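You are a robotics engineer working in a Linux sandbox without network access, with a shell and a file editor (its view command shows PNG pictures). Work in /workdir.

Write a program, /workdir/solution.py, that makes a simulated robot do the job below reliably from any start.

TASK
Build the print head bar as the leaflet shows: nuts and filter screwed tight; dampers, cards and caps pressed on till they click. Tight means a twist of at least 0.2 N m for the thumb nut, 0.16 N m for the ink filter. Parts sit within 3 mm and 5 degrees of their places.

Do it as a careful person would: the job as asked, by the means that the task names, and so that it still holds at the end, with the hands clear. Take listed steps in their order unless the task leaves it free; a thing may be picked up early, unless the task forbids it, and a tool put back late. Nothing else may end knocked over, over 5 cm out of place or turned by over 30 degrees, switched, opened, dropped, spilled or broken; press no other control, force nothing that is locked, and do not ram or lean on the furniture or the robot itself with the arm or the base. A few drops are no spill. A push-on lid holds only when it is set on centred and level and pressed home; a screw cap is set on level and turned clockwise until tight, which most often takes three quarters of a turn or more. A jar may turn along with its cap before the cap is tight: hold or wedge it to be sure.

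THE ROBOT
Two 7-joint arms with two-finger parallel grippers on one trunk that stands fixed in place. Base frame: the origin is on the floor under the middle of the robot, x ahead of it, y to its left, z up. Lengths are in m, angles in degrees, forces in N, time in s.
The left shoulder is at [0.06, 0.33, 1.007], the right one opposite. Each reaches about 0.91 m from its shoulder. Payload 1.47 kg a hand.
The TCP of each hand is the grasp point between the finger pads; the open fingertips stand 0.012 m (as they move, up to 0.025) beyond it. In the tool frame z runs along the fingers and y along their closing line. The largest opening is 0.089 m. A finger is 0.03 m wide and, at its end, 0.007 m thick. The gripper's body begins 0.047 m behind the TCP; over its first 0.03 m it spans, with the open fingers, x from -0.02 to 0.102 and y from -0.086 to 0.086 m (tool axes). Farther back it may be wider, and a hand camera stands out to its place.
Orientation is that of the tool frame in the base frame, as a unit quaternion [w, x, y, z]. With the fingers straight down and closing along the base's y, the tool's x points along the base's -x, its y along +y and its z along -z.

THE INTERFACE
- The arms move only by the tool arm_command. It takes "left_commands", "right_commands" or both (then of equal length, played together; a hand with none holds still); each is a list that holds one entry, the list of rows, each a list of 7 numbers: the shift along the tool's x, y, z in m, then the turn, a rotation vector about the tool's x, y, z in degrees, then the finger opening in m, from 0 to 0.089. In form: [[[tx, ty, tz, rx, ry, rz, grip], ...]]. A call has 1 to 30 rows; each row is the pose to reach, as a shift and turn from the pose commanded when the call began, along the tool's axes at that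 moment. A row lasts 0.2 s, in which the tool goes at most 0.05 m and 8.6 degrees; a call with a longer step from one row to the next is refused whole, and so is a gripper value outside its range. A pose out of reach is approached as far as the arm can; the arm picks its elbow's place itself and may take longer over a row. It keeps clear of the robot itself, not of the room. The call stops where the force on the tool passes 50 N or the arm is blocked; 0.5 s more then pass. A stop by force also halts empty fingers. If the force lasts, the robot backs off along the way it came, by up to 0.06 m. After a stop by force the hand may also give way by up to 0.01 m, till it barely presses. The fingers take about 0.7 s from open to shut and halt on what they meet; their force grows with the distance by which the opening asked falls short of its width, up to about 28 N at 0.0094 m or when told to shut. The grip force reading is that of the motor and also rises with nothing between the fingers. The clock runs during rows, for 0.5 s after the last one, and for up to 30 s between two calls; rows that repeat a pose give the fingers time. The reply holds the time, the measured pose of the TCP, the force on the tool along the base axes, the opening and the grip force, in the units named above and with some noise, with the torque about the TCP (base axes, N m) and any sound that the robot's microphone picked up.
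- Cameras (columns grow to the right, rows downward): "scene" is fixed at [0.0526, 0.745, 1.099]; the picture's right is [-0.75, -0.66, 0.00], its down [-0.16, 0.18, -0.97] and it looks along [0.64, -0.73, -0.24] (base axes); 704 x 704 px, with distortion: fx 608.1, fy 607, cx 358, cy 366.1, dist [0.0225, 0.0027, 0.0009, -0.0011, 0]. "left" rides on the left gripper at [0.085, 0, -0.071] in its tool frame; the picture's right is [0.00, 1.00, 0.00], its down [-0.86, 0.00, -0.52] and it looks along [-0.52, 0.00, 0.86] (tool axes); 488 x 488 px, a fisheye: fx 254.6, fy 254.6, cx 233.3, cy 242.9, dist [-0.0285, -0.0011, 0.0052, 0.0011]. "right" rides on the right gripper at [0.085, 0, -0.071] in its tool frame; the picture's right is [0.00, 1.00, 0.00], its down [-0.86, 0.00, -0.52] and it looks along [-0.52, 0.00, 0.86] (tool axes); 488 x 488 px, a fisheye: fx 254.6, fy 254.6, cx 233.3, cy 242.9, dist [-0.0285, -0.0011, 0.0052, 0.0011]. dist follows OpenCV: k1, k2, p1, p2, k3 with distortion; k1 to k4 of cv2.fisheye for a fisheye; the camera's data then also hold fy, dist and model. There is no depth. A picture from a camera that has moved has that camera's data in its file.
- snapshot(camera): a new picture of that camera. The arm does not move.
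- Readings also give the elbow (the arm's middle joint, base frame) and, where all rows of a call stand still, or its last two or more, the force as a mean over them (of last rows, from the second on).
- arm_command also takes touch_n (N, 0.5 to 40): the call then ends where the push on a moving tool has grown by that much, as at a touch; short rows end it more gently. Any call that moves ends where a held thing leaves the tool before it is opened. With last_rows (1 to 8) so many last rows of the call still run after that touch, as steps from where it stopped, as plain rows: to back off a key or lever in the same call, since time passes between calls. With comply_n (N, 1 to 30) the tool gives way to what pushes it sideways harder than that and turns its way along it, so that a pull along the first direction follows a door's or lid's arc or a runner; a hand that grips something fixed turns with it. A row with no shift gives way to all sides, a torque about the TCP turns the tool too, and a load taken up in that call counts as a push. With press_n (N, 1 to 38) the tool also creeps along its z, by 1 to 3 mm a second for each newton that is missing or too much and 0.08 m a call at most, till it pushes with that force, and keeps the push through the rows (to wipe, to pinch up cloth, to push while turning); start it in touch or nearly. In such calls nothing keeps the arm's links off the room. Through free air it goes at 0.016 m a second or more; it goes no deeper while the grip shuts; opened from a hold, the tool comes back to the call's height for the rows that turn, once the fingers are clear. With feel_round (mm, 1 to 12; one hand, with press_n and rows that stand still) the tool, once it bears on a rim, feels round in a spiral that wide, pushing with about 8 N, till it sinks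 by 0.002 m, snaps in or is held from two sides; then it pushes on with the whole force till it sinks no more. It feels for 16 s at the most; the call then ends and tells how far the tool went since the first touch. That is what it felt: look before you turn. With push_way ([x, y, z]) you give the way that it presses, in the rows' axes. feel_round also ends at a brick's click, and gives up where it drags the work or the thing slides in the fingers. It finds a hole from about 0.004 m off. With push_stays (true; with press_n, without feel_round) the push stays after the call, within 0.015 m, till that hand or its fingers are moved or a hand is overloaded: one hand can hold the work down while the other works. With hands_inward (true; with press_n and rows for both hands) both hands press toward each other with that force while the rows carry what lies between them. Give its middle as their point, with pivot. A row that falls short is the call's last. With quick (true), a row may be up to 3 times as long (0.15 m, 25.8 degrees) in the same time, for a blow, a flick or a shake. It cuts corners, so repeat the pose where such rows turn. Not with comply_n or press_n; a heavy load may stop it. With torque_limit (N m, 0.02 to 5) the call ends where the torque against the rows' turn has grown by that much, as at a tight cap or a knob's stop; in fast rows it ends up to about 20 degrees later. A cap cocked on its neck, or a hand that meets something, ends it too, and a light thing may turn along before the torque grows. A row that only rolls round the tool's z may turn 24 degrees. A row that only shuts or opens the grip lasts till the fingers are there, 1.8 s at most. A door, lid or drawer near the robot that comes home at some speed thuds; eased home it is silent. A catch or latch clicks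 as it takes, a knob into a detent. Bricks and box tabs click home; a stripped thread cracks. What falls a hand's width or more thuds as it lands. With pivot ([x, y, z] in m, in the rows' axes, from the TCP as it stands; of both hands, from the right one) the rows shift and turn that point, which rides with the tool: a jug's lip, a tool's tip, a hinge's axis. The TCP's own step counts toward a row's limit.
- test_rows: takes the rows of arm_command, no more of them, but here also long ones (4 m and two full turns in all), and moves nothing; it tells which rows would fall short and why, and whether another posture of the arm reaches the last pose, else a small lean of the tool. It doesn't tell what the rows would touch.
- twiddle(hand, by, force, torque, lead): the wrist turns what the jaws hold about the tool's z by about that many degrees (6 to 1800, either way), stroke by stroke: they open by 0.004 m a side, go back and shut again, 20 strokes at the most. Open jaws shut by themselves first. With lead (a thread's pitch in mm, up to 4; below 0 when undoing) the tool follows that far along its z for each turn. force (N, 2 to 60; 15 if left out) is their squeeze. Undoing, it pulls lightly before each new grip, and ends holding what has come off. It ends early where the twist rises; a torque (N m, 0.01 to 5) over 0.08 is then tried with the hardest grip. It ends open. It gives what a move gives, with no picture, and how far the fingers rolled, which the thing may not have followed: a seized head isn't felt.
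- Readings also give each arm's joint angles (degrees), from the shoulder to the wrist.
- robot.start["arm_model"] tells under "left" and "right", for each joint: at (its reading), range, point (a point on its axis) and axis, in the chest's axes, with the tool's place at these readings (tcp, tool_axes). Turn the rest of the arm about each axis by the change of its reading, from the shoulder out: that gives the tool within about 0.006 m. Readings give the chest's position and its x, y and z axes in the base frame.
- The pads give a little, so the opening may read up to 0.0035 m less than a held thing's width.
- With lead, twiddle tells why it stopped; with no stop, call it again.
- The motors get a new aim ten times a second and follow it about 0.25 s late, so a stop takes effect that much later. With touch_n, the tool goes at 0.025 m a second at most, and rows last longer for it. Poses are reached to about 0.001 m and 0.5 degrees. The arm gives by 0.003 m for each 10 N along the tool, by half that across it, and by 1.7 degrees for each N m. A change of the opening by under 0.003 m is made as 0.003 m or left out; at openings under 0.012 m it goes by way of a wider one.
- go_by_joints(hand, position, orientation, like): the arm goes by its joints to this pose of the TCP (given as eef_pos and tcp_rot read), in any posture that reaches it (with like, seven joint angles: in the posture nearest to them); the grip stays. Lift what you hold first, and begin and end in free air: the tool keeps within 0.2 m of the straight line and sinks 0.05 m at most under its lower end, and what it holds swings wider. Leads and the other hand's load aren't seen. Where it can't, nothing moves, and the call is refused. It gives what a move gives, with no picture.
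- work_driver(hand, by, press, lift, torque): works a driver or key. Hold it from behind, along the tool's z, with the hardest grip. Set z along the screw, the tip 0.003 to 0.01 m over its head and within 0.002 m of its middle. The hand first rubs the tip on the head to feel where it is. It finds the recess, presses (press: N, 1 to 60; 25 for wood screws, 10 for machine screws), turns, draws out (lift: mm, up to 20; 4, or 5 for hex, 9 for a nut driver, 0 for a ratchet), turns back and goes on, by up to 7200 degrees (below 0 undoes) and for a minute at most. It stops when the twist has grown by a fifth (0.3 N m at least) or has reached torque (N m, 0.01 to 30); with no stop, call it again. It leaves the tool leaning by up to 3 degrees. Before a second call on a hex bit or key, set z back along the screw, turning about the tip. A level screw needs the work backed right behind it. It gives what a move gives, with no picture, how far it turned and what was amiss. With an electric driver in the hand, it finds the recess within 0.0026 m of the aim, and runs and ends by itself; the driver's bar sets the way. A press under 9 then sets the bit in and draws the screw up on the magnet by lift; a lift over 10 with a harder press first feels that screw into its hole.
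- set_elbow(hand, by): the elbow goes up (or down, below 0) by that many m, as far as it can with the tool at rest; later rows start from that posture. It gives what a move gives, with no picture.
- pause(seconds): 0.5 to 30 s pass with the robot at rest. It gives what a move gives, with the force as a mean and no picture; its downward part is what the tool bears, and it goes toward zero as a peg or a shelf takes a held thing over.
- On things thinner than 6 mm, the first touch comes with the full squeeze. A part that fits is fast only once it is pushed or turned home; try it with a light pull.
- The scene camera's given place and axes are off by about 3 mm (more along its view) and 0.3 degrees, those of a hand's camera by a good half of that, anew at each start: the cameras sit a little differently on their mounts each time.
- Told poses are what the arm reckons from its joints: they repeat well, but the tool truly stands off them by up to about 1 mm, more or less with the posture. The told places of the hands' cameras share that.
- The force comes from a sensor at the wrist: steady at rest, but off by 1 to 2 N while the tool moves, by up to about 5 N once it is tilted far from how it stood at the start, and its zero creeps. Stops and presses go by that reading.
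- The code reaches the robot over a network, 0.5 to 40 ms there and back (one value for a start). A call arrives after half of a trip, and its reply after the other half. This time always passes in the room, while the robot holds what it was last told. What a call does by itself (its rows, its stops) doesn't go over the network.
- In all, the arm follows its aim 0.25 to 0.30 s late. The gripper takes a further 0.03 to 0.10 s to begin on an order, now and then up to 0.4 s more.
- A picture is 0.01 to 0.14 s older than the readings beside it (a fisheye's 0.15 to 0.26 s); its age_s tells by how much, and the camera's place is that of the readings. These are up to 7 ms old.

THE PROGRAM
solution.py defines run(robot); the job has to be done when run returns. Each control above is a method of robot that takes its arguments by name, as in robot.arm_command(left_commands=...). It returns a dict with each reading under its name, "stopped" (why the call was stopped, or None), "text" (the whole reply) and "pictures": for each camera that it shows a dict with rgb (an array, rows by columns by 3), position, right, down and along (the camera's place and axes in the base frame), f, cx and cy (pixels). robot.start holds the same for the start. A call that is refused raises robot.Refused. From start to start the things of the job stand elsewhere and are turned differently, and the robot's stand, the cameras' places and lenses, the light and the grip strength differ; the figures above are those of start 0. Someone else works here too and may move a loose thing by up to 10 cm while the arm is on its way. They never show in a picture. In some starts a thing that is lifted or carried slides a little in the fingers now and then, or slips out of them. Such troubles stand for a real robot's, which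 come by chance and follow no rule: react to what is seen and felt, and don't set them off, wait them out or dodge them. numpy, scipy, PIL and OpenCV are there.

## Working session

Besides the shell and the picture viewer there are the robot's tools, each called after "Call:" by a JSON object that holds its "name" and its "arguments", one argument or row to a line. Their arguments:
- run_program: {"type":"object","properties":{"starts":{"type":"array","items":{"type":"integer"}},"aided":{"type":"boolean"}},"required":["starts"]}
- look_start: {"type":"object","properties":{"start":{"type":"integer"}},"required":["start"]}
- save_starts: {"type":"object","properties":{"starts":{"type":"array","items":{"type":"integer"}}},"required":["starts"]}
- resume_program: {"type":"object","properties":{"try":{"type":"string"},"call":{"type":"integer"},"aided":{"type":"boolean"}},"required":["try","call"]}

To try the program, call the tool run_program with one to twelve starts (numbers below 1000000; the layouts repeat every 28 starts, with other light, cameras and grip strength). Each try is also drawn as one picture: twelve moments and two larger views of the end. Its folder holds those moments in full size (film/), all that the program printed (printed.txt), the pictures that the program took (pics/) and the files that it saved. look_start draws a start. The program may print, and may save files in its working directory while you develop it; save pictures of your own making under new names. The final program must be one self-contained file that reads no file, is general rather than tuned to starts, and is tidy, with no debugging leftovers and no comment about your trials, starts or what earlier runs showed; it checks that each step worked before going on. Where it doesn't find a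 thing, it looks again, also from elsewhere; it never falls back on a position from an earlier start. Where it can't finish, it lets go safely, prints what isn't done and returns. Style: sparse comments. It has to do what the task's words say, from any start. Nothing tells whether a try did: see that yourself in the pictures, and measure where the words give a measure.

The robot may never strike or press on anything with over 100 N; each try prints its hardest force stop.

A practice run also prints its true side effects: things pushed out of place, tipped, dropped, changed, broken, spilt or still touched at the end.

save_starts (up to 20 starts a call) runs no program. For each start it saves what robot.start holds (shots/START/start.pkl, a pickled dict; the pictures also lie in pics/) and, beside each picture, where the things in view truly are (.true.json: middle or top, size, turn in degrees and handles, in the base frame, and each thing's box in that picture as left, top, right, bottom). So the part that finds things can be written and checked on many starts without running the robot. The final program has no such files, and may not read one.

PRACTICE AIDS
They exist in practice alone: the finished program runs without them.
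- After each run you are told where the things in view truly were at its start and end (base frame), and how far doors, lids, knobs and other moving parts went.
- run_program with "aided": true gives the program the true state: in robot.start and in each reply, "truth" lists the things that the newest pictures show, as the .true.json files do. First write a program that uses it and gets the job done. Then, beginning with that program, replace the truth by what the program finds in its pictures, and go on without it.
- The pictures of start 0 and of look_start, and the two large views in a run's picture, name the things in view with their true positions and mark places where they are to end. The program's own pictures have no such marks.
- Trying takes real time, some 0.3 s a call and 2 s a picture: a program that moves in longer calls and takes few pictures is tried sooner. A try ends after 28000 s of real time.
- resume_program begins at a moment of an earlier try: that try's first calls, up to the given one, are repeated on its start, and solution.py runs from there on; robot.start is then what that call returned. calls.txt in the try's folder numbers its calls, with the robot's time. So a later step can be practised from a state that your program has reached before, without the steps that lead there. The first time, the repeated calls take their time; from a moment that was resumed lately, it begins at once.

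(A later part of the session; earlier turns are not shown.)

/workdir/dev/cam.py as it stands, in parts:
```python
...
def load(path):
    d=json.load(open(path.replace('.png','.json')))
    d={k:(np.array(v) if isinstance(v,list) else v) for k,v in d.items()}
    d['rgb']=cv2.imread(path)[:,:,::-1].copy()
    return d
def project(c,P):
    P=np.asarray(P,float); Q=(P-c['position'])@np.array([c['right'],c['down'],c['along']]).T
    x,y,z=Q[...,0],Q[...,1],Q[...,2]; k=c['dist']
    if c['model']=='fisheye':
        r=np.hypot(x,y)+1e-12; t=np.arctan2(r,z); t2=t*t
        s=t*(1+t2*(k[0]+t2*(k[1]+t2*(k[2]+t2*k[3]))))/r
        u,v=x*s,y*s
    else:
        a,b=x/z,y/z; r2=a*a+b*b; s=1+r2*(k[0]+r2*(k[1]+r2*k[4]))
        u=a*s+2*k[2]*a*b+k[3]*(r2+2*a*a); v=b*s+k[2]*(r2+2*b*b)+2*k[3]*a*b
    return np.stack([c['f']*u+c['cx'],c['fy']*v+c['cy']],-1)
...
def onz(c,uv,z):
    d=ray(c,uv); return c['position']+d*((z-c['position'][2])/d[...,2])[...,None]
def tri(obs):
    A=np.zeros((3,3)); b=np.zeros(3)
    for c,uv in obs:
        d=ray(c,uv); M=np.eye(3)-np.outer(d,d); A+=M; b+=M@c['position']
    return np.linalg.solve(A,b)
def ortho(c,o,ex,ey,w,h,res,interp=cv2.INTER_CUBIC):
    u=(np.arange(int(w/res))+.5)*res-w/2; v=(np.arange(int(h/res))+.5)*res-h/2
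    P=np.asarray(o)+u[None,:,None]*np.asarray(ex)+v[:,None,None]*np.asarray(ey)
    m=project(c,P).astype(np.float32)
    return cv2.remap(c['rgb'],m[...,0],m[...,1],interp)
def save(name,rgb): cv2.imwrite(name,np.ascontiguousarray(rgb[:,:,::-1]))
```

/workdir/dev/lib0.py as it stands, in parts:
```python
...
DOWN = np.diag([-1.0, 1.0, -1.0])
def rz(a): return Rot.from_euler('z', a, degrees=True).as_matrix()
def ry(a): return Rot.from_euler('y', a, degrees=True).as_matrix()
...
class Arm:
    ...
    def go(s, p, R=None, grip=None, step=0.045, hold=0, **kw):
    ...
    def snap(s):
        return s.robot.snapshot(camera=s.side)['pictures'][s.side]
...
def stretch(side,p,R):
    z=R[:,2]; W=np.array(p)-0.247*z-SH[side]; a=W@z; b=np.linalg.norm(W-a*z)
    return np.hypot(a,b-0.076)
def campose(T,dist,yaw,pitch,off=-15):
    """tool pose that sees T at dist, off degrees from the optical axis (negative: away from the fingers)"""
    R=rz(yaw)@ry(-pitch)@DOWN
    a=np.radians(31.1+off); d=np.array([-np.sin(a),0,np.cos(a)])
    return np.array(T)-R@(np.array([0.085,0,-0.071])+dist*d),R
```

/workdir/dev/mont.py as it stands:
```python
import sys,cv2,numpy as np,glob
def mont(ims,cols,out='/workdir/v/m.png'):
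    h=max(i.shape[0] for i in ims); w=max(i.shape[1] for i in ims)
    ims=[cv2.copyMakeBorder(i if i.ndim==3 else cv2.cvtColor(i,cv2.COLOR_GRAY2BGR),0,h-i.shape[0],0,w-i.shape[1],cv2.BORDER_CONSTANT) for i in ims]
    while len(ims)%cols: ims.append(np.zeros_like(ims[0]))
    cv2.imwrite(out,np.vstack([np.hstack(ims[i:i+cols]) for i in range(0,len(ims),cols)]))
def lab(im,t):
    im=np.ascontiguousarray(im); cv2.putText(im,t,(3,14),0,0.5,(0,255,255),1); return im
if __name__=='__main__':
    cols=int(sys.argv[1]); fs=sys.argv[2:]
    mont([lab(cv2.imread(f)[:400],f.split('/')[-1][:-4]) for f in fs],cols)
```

View /workdir/v/m.png

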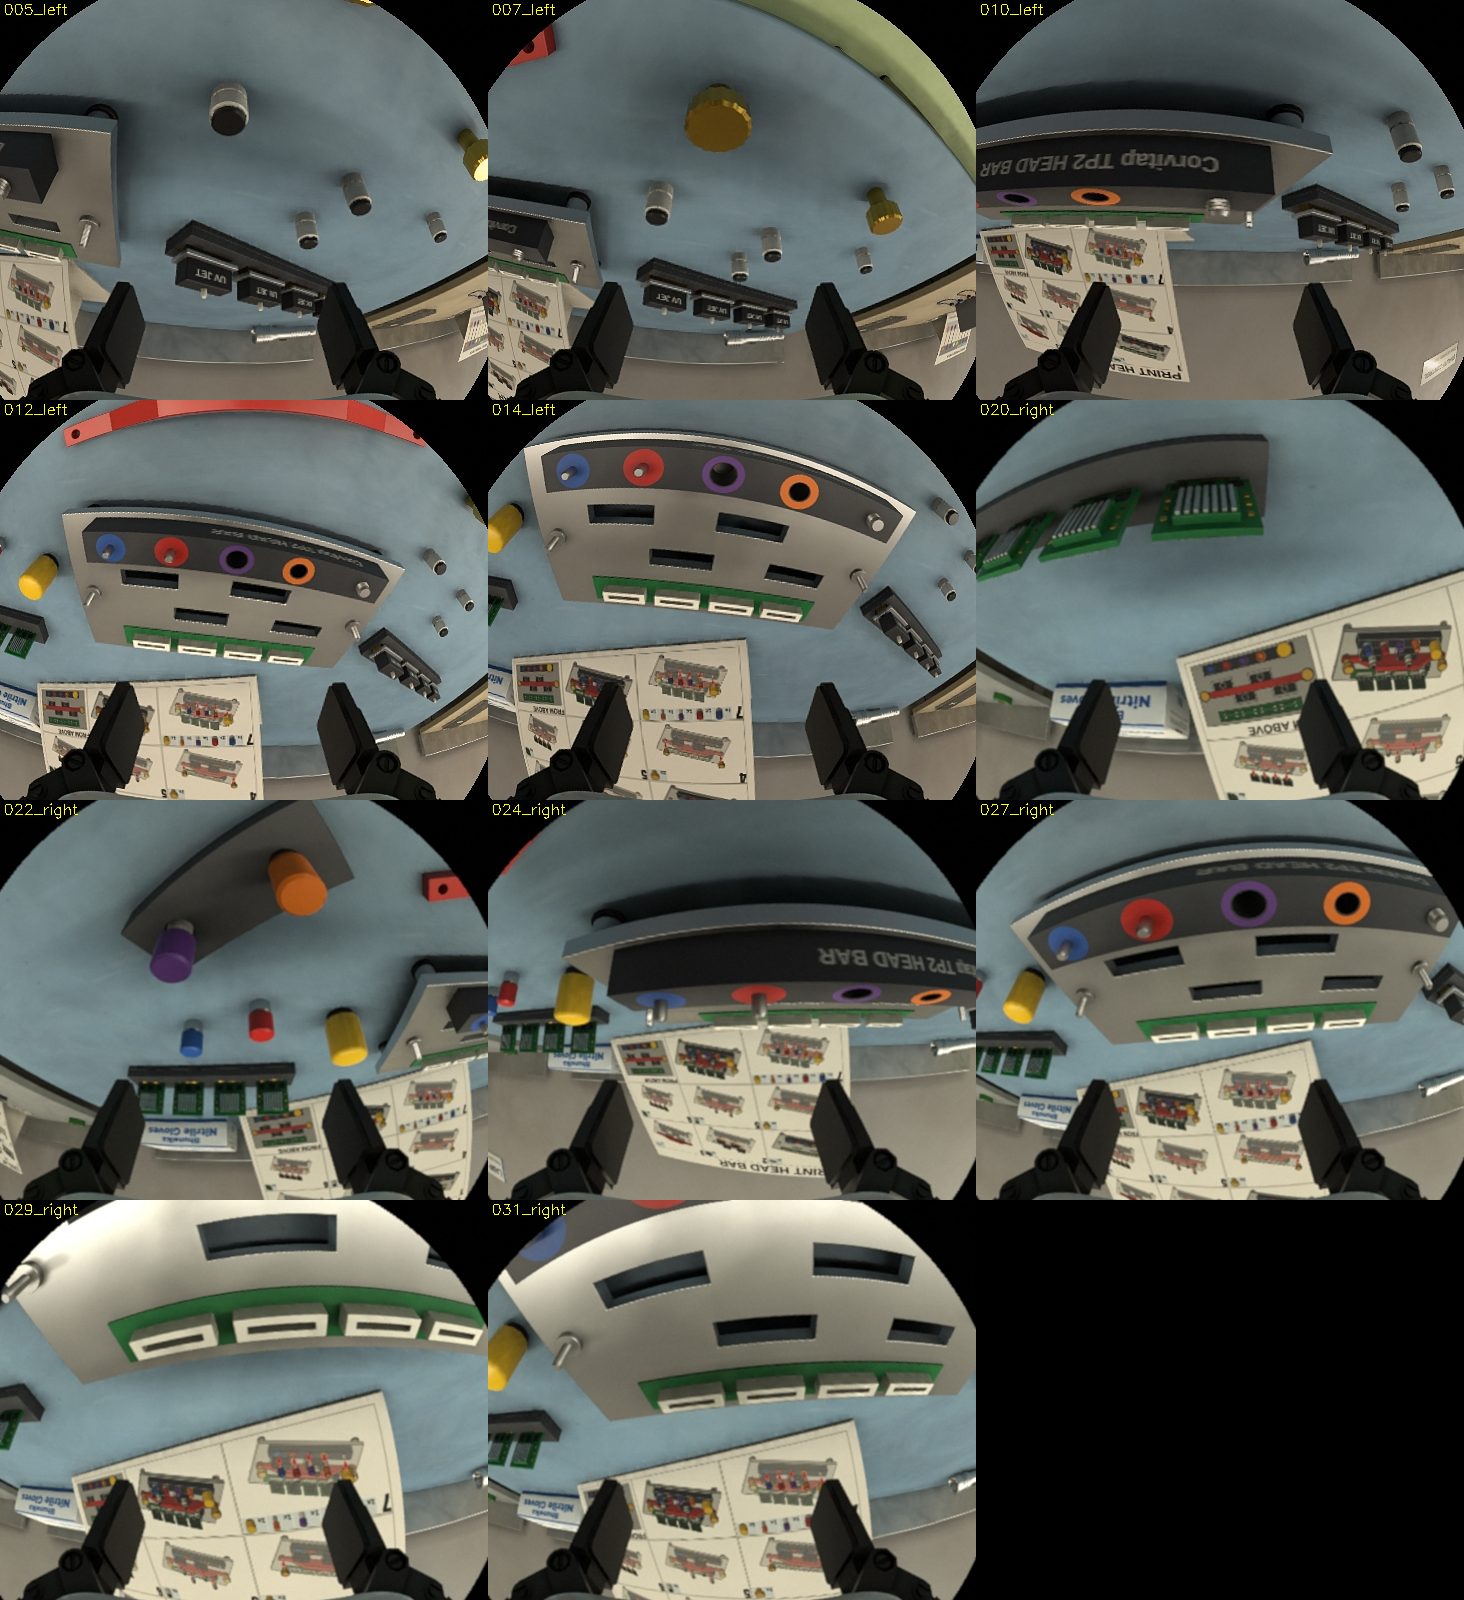

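```bash
cd /workdir; python3 -c "
import cv2,numpy as np
for i in range(28):
    o=[]
    for c in ('left','right','scene'):
        im=cv2.imread(f'shots/{i}/pics/000_{c}.png'); g=cv2.cvtColor(im,cv2.COLOR_BGR2GRAY).astype(np.float32)
        if c!='scene':
            roi=g[150:350,100:400]; body=im[420:460,180:300].reshape(-1,3)
            d1=np.abs(roi-cv2.GaussianBlur(roi,(0,0),1.0)); d2=np.abs(roi-cv2.GaussianBlur(roi,(0,0),3))
            b=g[420:460,180:300]
            o+=[c,round(float(np.percentile(d1,99)/np.percentile(d2,99)),2),round(float((b-cv2.GaussianBlur(b,(0,0),2)).std()),1),body.mean(0).round()[::-1].astype(int).tolist()]
    print(i,*o)
"
```

```text
0 left 0.54 0.8 [98, 96, 81] right 0.34 0.8 [113, 115, 95]
1 left 0.44 1.6 [153, 153, 139] right 0.34 1.0 [123, 123, 111]
2 left 0.4 0.9 [157, 163, 157] right 0.43 1.7 [142, 153, 142]
3 left 0.47 1.9 [126, 129, 112] right 0.37 1.5 [151, 150, 128]
4 left 0.36 1.6 [171, 165, 141] right 0.34 2.2 [157, 154, 138]
5 left 0.45 1.3 [135, 136, 118] right 0.4 3.2 [115, 118, 101]
6 left 0.39 1.0 [138, 136, 118] right 0.38 0.9 [134, 132, 111]
7 left 0.42 1.3 [160, 154, 130] right 0.39 0.9 [180, 174, 150]
8 left 0.38 0.7 [167, 164, 146] right 0.53 2.0 [143, 136, 121]
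9 left 0.47 0.8 [138, 133, 114] right 0.35 0.9 [145, 137, 115]
10 left 0.43 1.6 [126, 120, 103] right 0.5 1.6 [140, 138, 113]
11 left 0.45 2.0 [153, 148, 131] right 0.35 1.8 [144, 139, 123]
12 left 0.41 2.2 [142, 138, 119] right 0.41 2.2 [137, 133, 115]
13 left 0.47 1.9 [127, 125, 109] right 0.34 1.6 [155, 152, 128]
14 left 0.37 1.5 [153, 148, 126] right 0.3 1.4 [118, 119, 100]
15 left 0.44 5.9 [202, 199, 186] right 0.38 1.2 [153, 157, 149]
16 left 0.41 0.9 [148, 150, 136] right 0.5 1.9 [133, 138, 124]
17 left 0.42 1.2 [194, 190, 168] right 0.42 2.0 [189, 181, 155]
18 left 0.41 2.2 [151, 159, 149] right 0.39 0.7 [159, 169, 161]
19 left 0.31 0.9 [126, 124, 104] right 0.38 0.9 [109, 111, 94]
20 left 0.41 2.2 [132, 129, 113] right 0.36 1.1 [140, 141, 126]
21 left 0.42 1.9 [106, 107, 94] right 0.3 0.9 [130, 132, 111]
22 left 0.51 0.8 [108, 113, 107] right 0.44 1.7 [99, 108, 102]
23 left 0.4 1.1 [146, 142, 131] right 0.32 1.0 [140, 142, 132]
24 left 0.36 1.3 [127, 129, 114] right 0.31 1.0 [123, 126, 111]
25 left 0.46 1.8 [142, 141, 123] right 0.48 1.3 [146, 147, 128]
26 left 0.4 1.6 [138, 138, 118] right 0.33 0.9 [118, 112, 96]
27 left 0.47 1.5 [124, 127, 112] right 0.51 1.8 [119, 127, 113]
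```

```bash
cd /workdir/dev; cat > o1.py <<'EOF'
from cam import *
import sys,json
i=int(sys.argv[1])
ims=[]
for c in ('scene','right'):
    im=ortho(load(f'../shots/{i}/pics/000_{c}.png'),(0.7,0,0.76),(0,-1,0),(-1,0,0),1.1,0.5,0.001)
    for y in np.arange(-0.5,0.51,0.1): cv2.putText(im,f'{y:.1f}',(int(550-y*1000)-10,495),0,0.4,(255,255,0)); cv2.line(im,(int(550-y*1000),470),(int(550-y*1000),480),(255,255,0))
    for x in np.arange(0.5,0.91,0.1): cv2.putText(im,f'{x:.1f}',(12,int(250-(x-0.7)*1000)+4),0,0.4,(255,255,0)); cv2.line(im,(0,int(250-(x-0.7)*1000)),(10,int(250-(x-0.7)*1000)),(255,255,0))
    ims.append(im)
save('../v/m.png',np.vstack(ims))
th={}
for c in ('scene','left','right'):
    for t in json.load(open(f'../shots/{i}/pics/000_{c}.true.json'))['things']: th[(t['name'],tuple(t['centre']))]=t['yaw']
for k,v in th.items(): print(k,v)
EOF
python3 o1.py 27
```

```text
('print head', (0.753, 0.405, 0.768)) -87.0
('print head', (0.757, 0.34, 0.768)) -87.0
('print head', (0.761, 0.274, 0.768)) -87.0
('print head', (0.765, 0.208, 0.768)) -87.0
('clamp bridge', (0.562, 0.018, 0.757)) -103.0
('ink heater', (0.536, -0.282, 0.768)) -71.0
('level sensor', (0.555, -0.335, 0.766)) -71.0
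('ink damper', (0.632, 0.413, 0.752)) -97.0
('ink damper', (0.658, 0.377, 0.752)) -97.0
('ink damper', (0.687, 0.245, 0.752)) -57.0
('ink damper', (0.641, 0.197, 0.752)) -123.0
('thumb nut', (0.539, 0.339, 0.755)) -57.0
('thumb nut', (0.579, 0.251, 0.755)) -80.0
('driver card', (0.736, -0.176, 0.77)) -90.0
('driver card', (0.737, -0.224, 0.77)) -90.0
('driver card', (0.737, -0.272, 0.77)) -90.0
```

View /workdir/v/m.png

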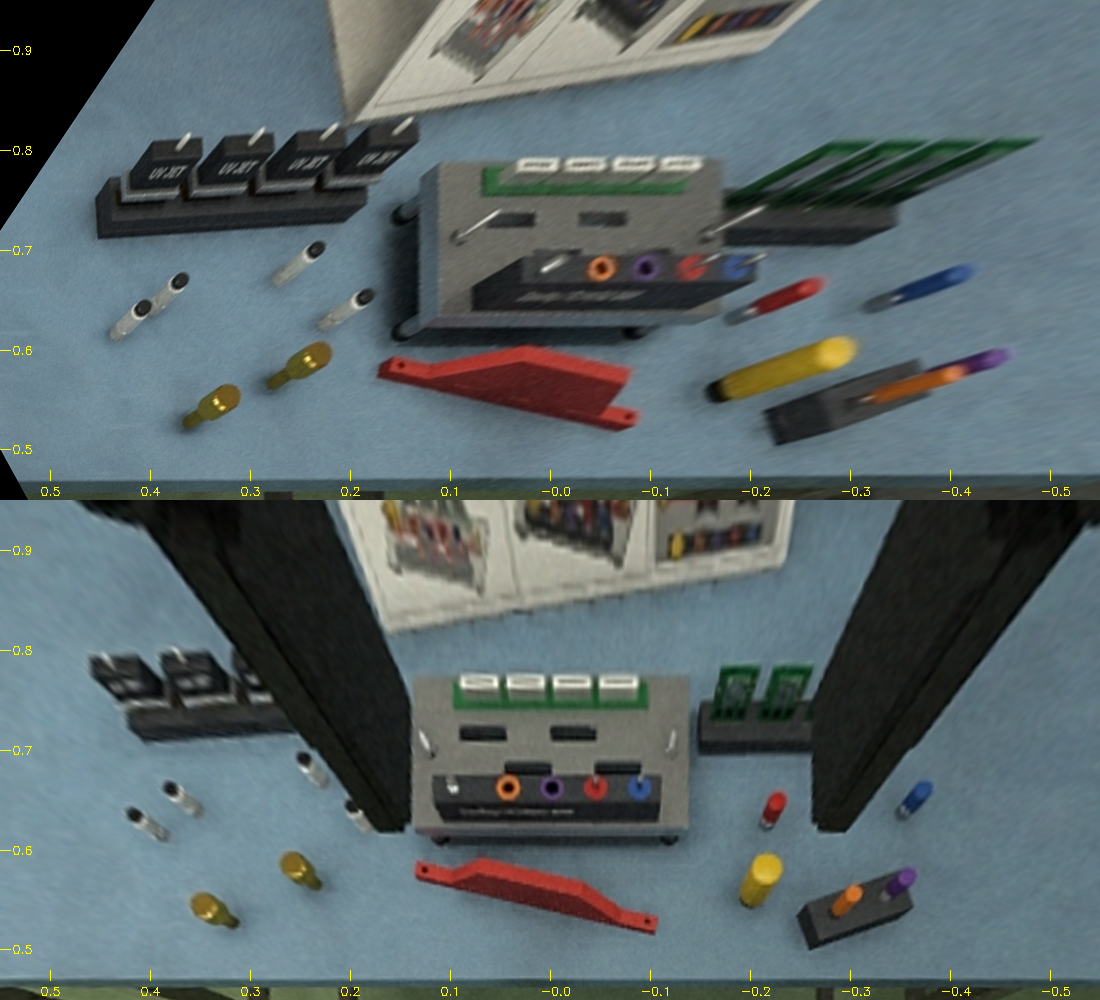

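```bash
cd /workdir; cat > dev/e1.py <<'EOF'
def run(robot):
    L, R = Arm(robot, 'left'), Arm(robot, 'right')
    def see(A,T,dist,yaw,pitch,off=0,zmin=0.815):
        p,Rm=campose(T,dist,yaw,pitch,off)
        st=stretch(A.side,p,Rm)
        if st>0.645 or p[2]<zmin: print('skip',T,p,st); return
        if min(A.p[2],p[2])<0.86:
            A.go(A.p*[1,1,0]+[0,0,max(0.87,A.p[2])]); A.go(p*[1,1,0]+[0,0,max(0.87,p[2])],Rm)
        A.go(p,Rm,hold=2); A.snap()
    R.go([0.5,-0.45,1.0], rz(-40)@DOWN)
    L.go([0.55,0.3,1.0], rz(40)@DOWN)
    H=(0.761,0.274,0.77)
    see(L,H,0.09,5,45,-10)
    see(L,H,0.10,5,25,-28)
    see(L,(0.753,0.405,0.77),0.09,60,45,-10)
    see(L,(0.765,0.208,0.77),0.09,50,45,-10)
    see(L,(0.641,0.197,0.755),0.085,30,60,-25,0.80)
    see(L,(0.539,0.339,0.755),0.085,20,60,-25,0.80)
    see(L,(0.562,0.018,0.76),0.15,0,50,-15)
    see(L,(0.585,0.125,0.75),0.10,20,45,-25)
    see(L,(0.70,0.115,0.77),0.10,10,45,-15)
    see(L,(0.69,0.0,0.77),0.2,0,20,-10)
    see(L,(0.69,0.0,0.77),0.17,0,25,-25)
    see(L,(0.69,0.0,0.77),0.2,60,10,-20)
    see(L,(0.69,0.05,0.77),0.16,90,0,-20)
    L.go([0.5,0.3,1.05], rz(40)@DOWN); L.go([0.45,0.45,1.05], rz(40)@DOWN)
    C=(0.736,-0.224,0.775)
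    see(R,C,0.09,-5,55,-15)
    see(R,C,0.10,-5,30,-30)
    see(R,(0.736,-0.176,0.775),0.09,-70,45,-15)
    see(R,(0.736,-0.176,0.775),0.09,-150,0,-5)
    see(R,(0.545,-0.31,0.77),0.09,-5,60,-20)
    see(R,(0.565,-0.205,0.76),0.095,-5,60,-25)
    see(R,(0.635,-0.22,0.755),0.085,-5,60,-30,0.81)
    see(R,(0.635,-0.35,0.755),0.085,-5,60,-30,0.81)
    see(R,(0.64,-0.06,0.79),0.10,-10,50,-10)
    see(R,(0.69,0.0,0.77),0.2,0,20,-10)
    see(R,(0.69,0.0,0.77),0.17,0,25,-25)
    see(R,(0.69,0.0,0.77),0.2,-60,10,-20)
    see(R,(0.69,-0.05,0.77),0.16,-90,0,-20)
    R.go([0.5,-0.3,1.05], rz(-90)@DOWN)
    # the left gripper, seen by the right camera
    L.go([0.5,0.06,0.98],rz(90)@DOWN)
    R.go([0.5,-0.12,1.03],rz(-90)@ry(59)@DOWN if 0 else rz(-90)@DOWN)
    for g in (0.089,0.06,0.04,0.03,0.02,0.012,0.0):
        L.go(L.p,grip=g,hold=4); print(g,L.opening); L.snap(); R.snap()
EOF
cat dev/lib0.py dev/e1.py > solution.py
```

```text
(no output)
```

Call:
{"name": "run_program", "arguments": {
  "starts": [27]
}}

```text
start 27: the program ran to its end; ended at 121 s after 116 calls; force stops 0; side effects: none; picture: runs/008_start27/film.png
truly, at the start (base frame, m): print head middle [0.753, 0.405, 0.768], turned -87.0 degrees; print head middle [0.757, 0.34, 0.768], turned -87.0 degrees; print head middle [0.761, 0.274, 0.768], turned -87.0 degrees; print head middle [0.765, 0.208, 0.768], turned -87.0 degrees; clamp bridge middle [0.562, 0.018, 0.757], turned -103.0 degrees; ink heater middle [0.536, -0.282, 0.768], turned -71.0 degrees; level sensor middle [0.555, -0.335, 0.766], turned -71.0 degrees; ink damper middle [0.632, 0.413, 0.752], turned -97.0 degrees; ink damper middle [0.658, 0.377, 0.752], turned -97.0 degrees; ink damper middle [0.687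, 0.245, 0.752], turned -57.0 degrees; ink damper middle [0.641, 0.197, 0.752], turned -123.0 degrees; thumb nut middle [0.539, 0.339, 0.755], turned -57.0 degrees; thumb nut middle [0.579, 0.251, 0.755], turned -80.0 degrees; driver card middle [0.736, -0.176, 0.77], turned -90.0 degrees; driver card middle [0.737, -0.224, 0.77], turned -90.0 degrees; driver card middle [0.737, -0.272, 0.77], turned -90.0 degrees
truly, at the end (base frame, m): print head middle [0.753, 0.405, 0.768], turned -87.0 degrees; print head middle [0.757, 0.34, 0.768], turned -87.0 degrees; print head middle [0.761, 0.274, 0.768], turned -87.0 degrees; print head middle [0.765, 0.208, 0.768], turned -87.0 degrees; clamp bridge middle [0.562, 0.018, 0.757], turned -103.0 degrees; ink heater middle [0.536, -0.282, 0.768], turned -71.0 degrees; level sensor middle [0.555, -0.335, 0.766], turned -71.0 degrees; ink damper middle [0.632, 0.413, 0.752], turned -97.0 degrees; ink damper middle [0.658, 0.377, 0.752], turned -97.0 degrees; ink damper middle [0.687, 0.245, 0.752], turned -57.0 degrees; ink damper middle [0.641, 0.197, 0.752], turned -123.0 degrees; thumb nut middle [0.539, 0.339, 0.755], turned -57.0 degrees; thumb nut middle [0.579, 0.251, 0.755], turned -80.0 degrees; driver card middle [0.736, -0.176, 0.77], turned -90.0 degrees; driver card middle [0.737, -0.224, 0.77], turned -90.0 degrees; driver card middle [0.737, -0.272, 0.77], turned -90.0 degrees
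skip (0.69, 0.0, 0.77) [0.702  0.0208 0.9014] 0.649345811758366
skip (0.736, -0.176, 0.775) [ 0.6967 -0.1987  0.7848] 0.574611374172461
skip (0.69, 0.0, 0.77) [ 0.702  -0.0208  0.9014] 0.649345811758366
0.089 0.0888
0.06 0.0601
0.04 0.04
0.03 0.03
0.02 0.02
0.012 0.012
0.0 0.0
```

```bash
cd /workdir; ls runs/008_start27/pics/*.png | grep -v 000_ | xargs -n1 basename | tr '\n' ' '; python3 - <<'EOF'
import sys; sys.path.insert(0,'dev')
from mont import *
fs=sorted(f for f in glob.glob('runs/008_start27/pics/*.png') if '000_' not in f)
sel=[0,1,2,3,4,5,6,7,8,12,13,14,15,16,17,18]
mont([lab(cv2.resize(cv2.imread(fs[i])[20:270,110:360],None,fx=1.5,fy=1.5,interpolation=cv2.INTER_CUBIC),fs[i].split('/')[-1][:-4]) for i in sel],4)
EOF
```

```text
007_left.png 012_left.png 017_left.png 021_left.png 026_left.png 031_left.png 035_left.png 040_left.png 045_left.png 049_left.png 052_left.png 057_left.png 065_right.png 069_right.png 074_right.png 079_right.png 084_right.png 089_right.png 093_right.png 098_right.png 103_right.png 105_right.png 110_right.png 116_left.png 117_right.png 120_left.png 121_right.png 123_left.png 124_right.png 126_left.png 127_right.png 129_left.png 130_right.png 133_left.png 134_right.png 136_left.png 137_right.png 
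```

View /workdir/v/m.png

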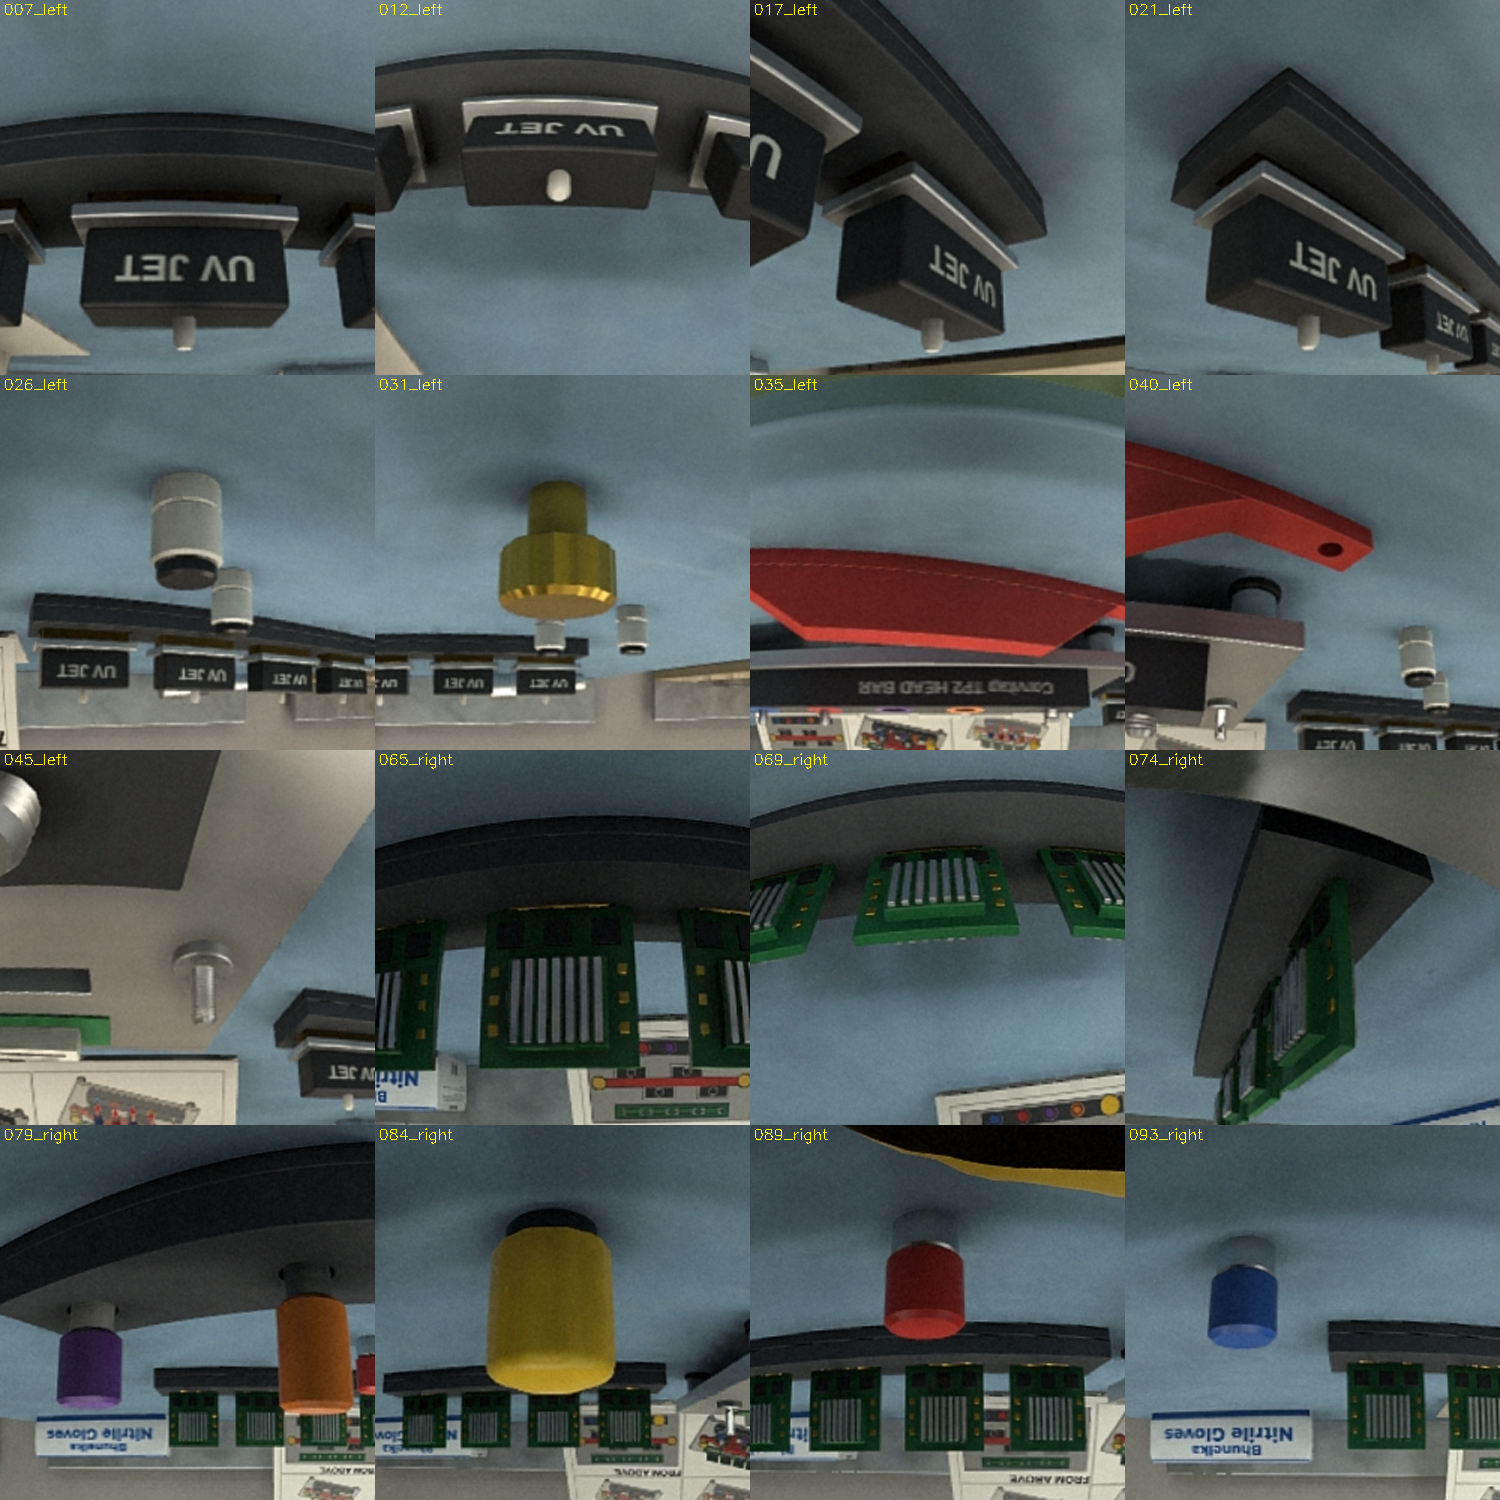

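```bash
cd /workdir/dev; cat > meas.py <<'EOF'
from cam import *
from mont import mont,lab
def grid(c,o,ex,ey,w,h,res=0.00015,gain=1.0,tick=0.005,name=''):
    """ey is the picture's up"""
    im=ortho(c,o,ex,-np.array(ey,float),w,h,res)
    im=np.clip(255*(im/255.*gain)**0.75,0,255).astype(np.uint8)[:,:,::-1].copy()
    H,W=im.shape[:2]; ov=im.copy()
    for k in range(-60,61):
        u=int(round(W/2+k*tick/res-0.5)); v=int(round(H/2-k*tick/res-0.5))
        if 0<=u<W:
            cv2.line(ov,(u,0),(u,H),(255,255,255) if k else (0,255,255),1)
            if k%2==0: cv2.putText(im,f'{k*tick*1000:.0f}',(u+1,H-3),0,0.35,(0,255,255))
        if 0<=v<H:
            cv2.line(ov,(0,v),(W,v),(255,255,255) if k else (0,255,255),1)
            if k%2==0: cv2.putText(im,f'{k*tick*1000:.0f}',(1,v-2),0,0.35,(0,255,255))
    return lab(cv2.addWeighted(im,0.8,ov,0.2,0),name)
def side(c,xy,z0,**k):
    d=np.array([xy[0],xy[1],0])-c['position']*[1,1,0]; d/=np.linalg.norm(d)
    return grid(c,(xy[0],xy[1],z0),(d[1],-d[0],0),(0,0,1),**k)
def P(n): 
    import glob
    return load(glob.glob(f'/workdir/runs/008_start27/pics/{n:03d}_*.png')[0])
EOF
python3 - <<'EOF'
from meas import *
def cen(obs):
    return tri([(P(n),(110+u/1.5,20+v/1.5)) for n,u,v in obs])
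ims=[]
k=dict(w=0.056,h=0.066,res=0.00015)
for n,xy,nm in [(26,(0.641,0.197),'damper'),(31,(0.539,0.339),'nut'),(79,(0.536,-0.282),'heater'),(79,(0.555,-0.335),'sensor')]:
    ims.append(side(P(n),xy,0.77,name=nm,**k))
for n,uv,r,nm in [(84,(551-375,1208-1125),0.0105,'filter'),(89,(927-750,1208-1125),0.007,'red'),(93,(1246-1125,1235-1125),0.007,'blue')]:
    c=P(n); q=onz(c,(110+uv[0]/1.5,20+uv[1]/1.5),0.74); d=(q-c['position'])*[1,1,0]; d/=np.linalg.norm(d); q=q+d*r; print(nm,q)
    ims.append(side(c,q[:2],0.77,name=nm,**k))
ims.append(side(P(45),(0.698,0.118),0.78,name='stud',**k))
a=np.radians(-87); ex=np.array([np.cos(a),np.sin(a),0]); ey=np.array([-np.sin(a),np.cos(a),0])
H=np.array([0.761,0.274,0.77])
k=dict(w=0.062,h=0.066,res=0.000166)
ims.append(grid(P(7),H-ey*0.013,ex,(0,0,1),name='head y-13',**k))
ims.append(grid(P(7),H-ey*0.009,ex,(0,0,1),name='head y-9',**k))
ims.append(grid(P(7),H,ex,(0,0,1),name='head y0',**k))
ims.append(grid(P(65),(0.737-0.002,-0.224,0.77),(0,-1,0),(0,0,1),name='card y-2',gain=1.5,**k))
mont(ims,4)
EOF
```

```text
filter [ 0.56557604 -0.20729966  0.74      ]
red [ 0.64177909 -0.22196877  0.74      ]
blue [ 0.65370002 -0.36657188  0.74      ]
```

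View /workdir/v/m.png

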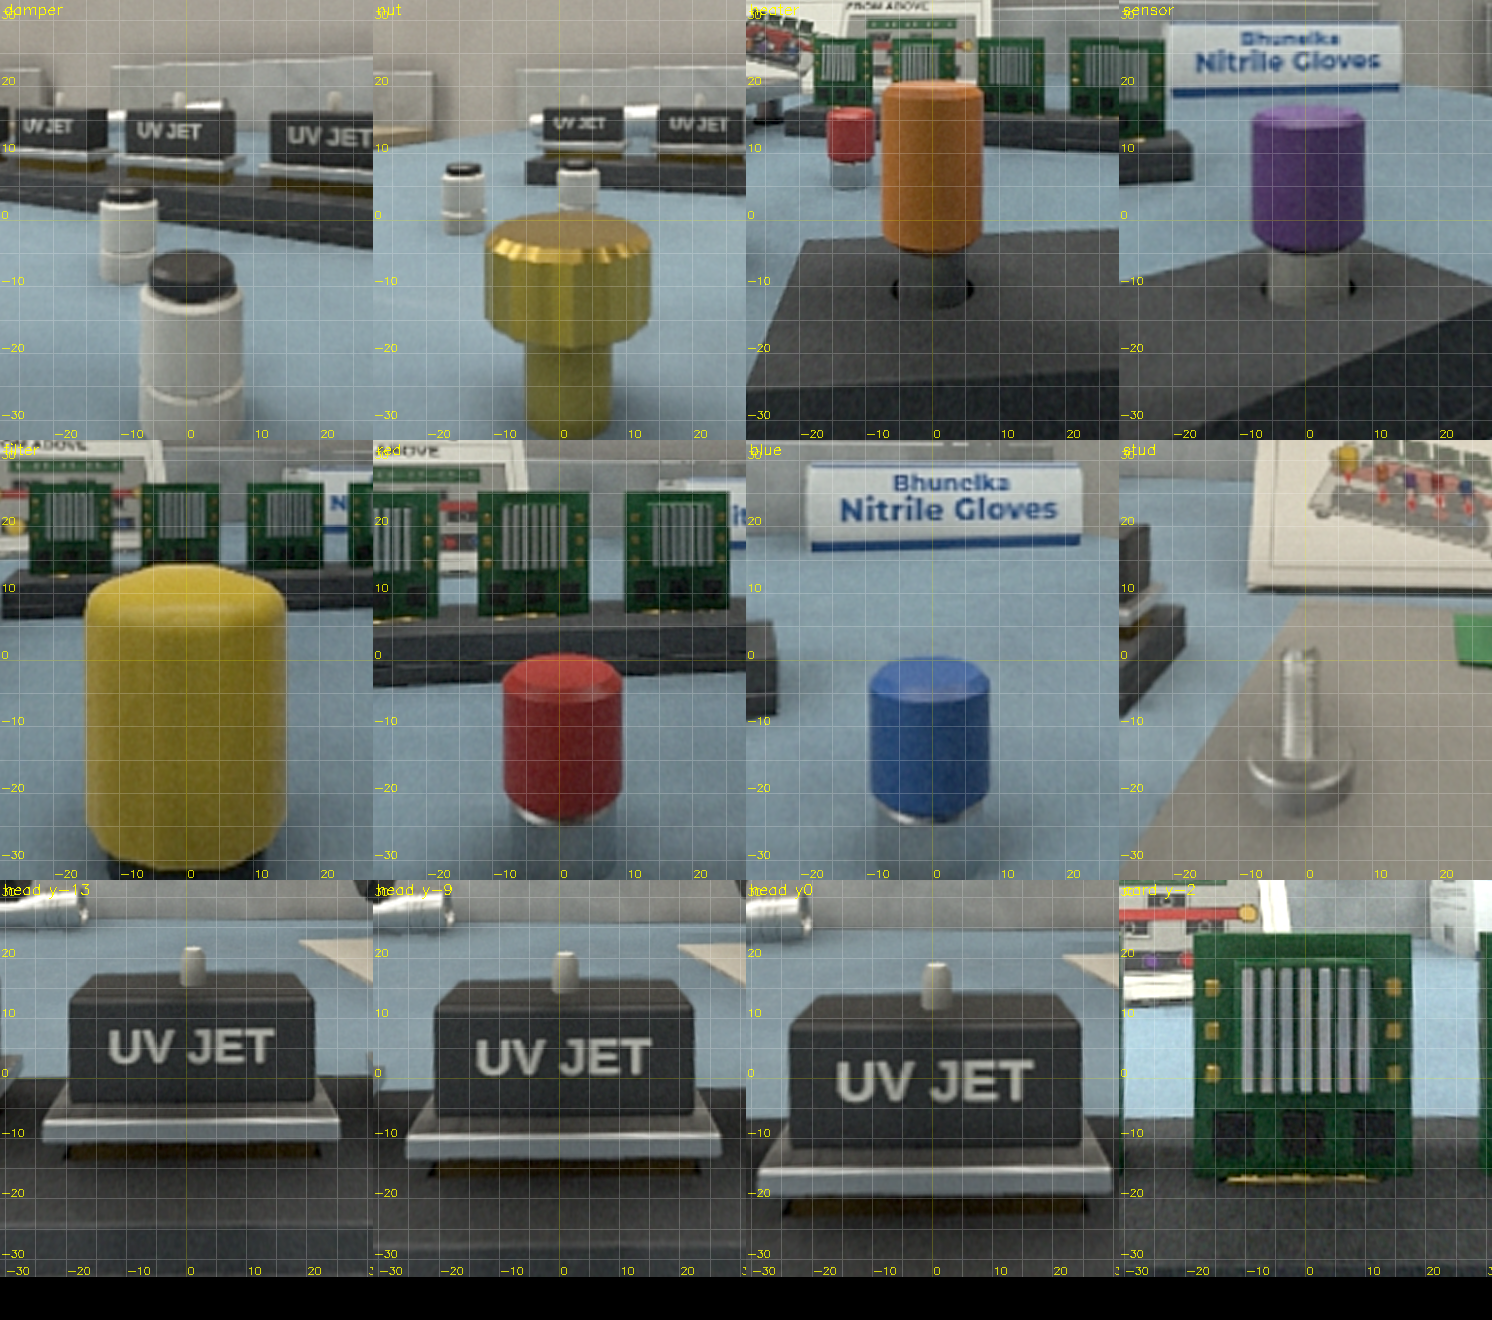

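```bash
cd /workdir/dev; python3 - <<'EOF'
from meas import *
ims=[]
for n,z in [(105,0.764),(52,0.7875)]:
    ims.append(grid(P(n),(0.69,0,z),(0,-1,0),(1,0,0),w=0.30,h=0.17,res=0.00022,tick=0.01,name=f'{n} {z}'))
mont(ims,1)
EOF
```

```text
(no output)
```

View /workdir/v/m.png

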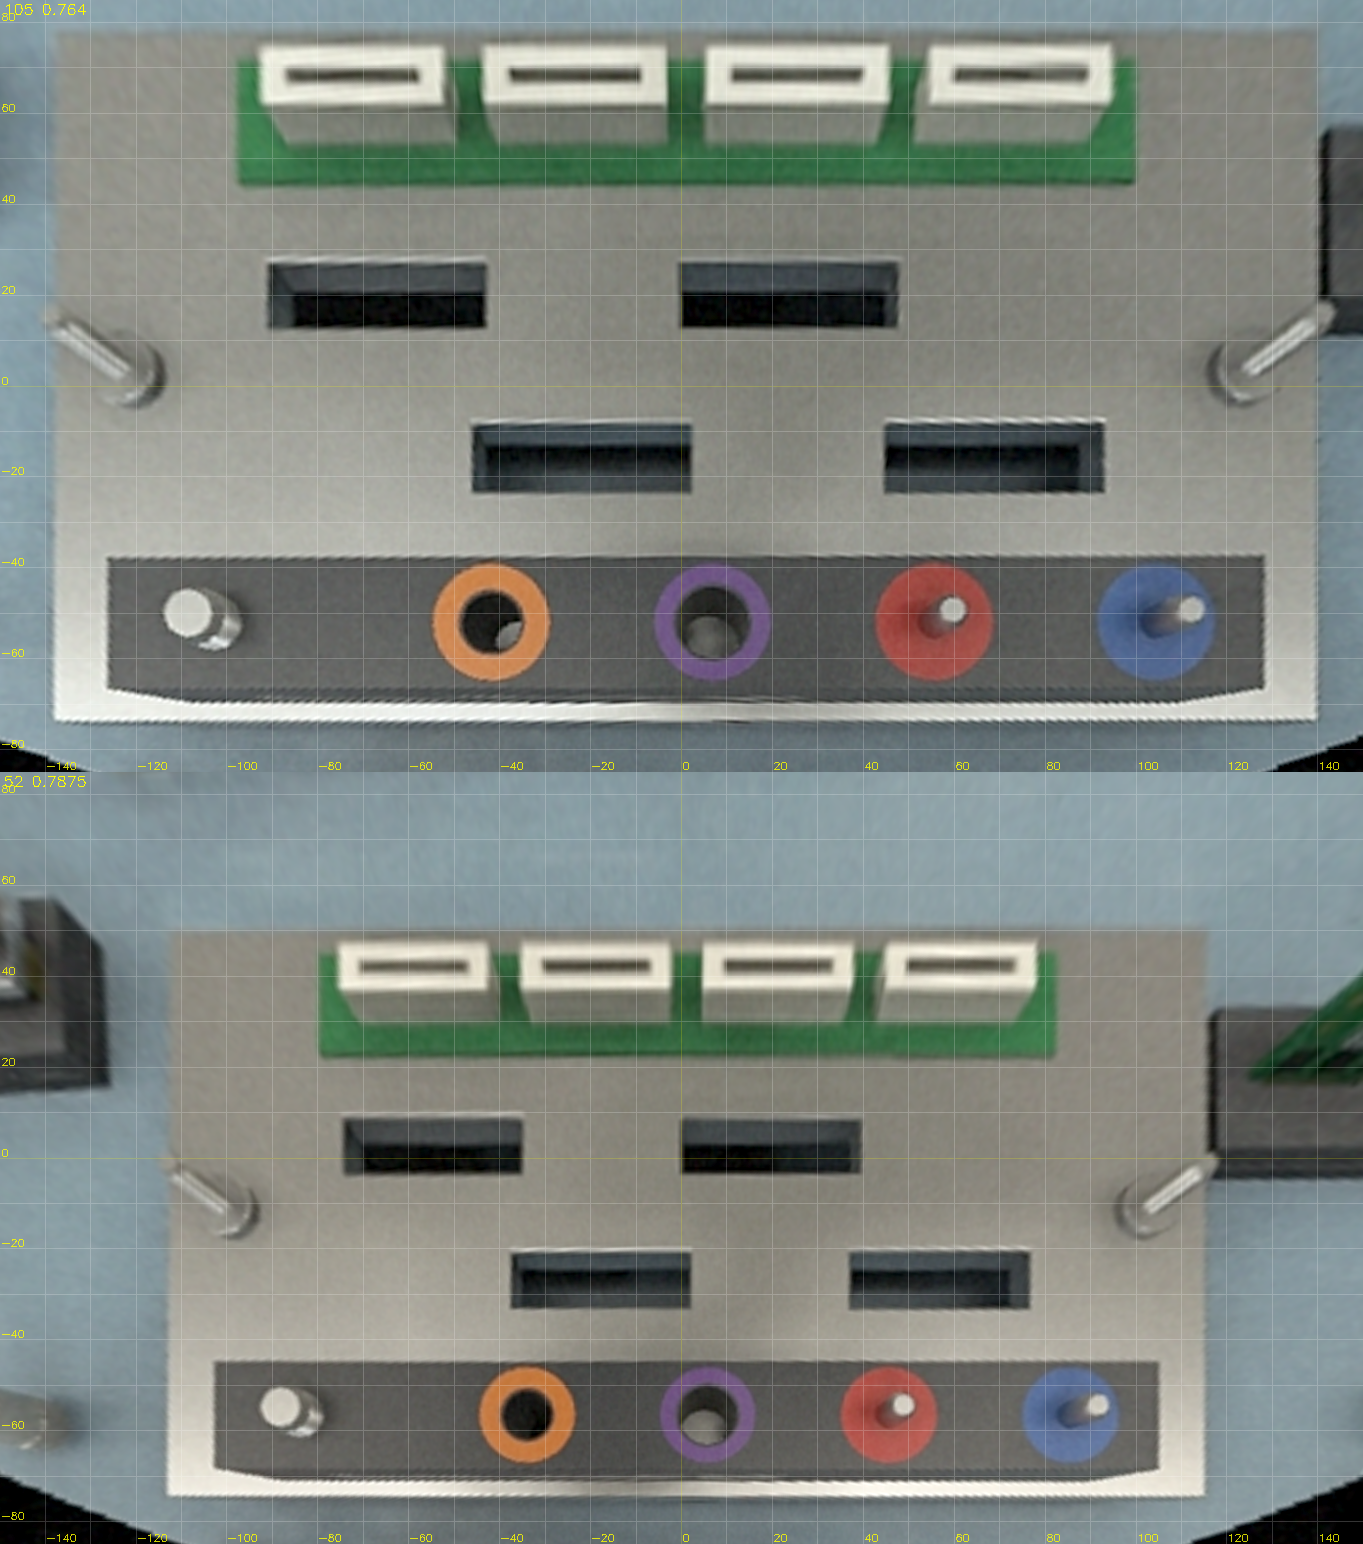

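```bash
cd /workdir/dev; python3 - <<'EOF'
from meas import *
ims=[lab(P(n)['rgb'][200:440,60:410,::-1].copy(),str(n)) for n in (116,123,129,136)]
ims=[cv2.resize(np.clip(255*(i/255.)**0.55,0,255).astype(np.uint8),None,fx=1.4,fy=1.4) for i in ims]
ims+=[lab(P(n)['rgb'][100:436,:,::-1].copy(),str(n)) for n in (117,137)]
mont(ims,3)
EOF
```

```text
(no output)
```

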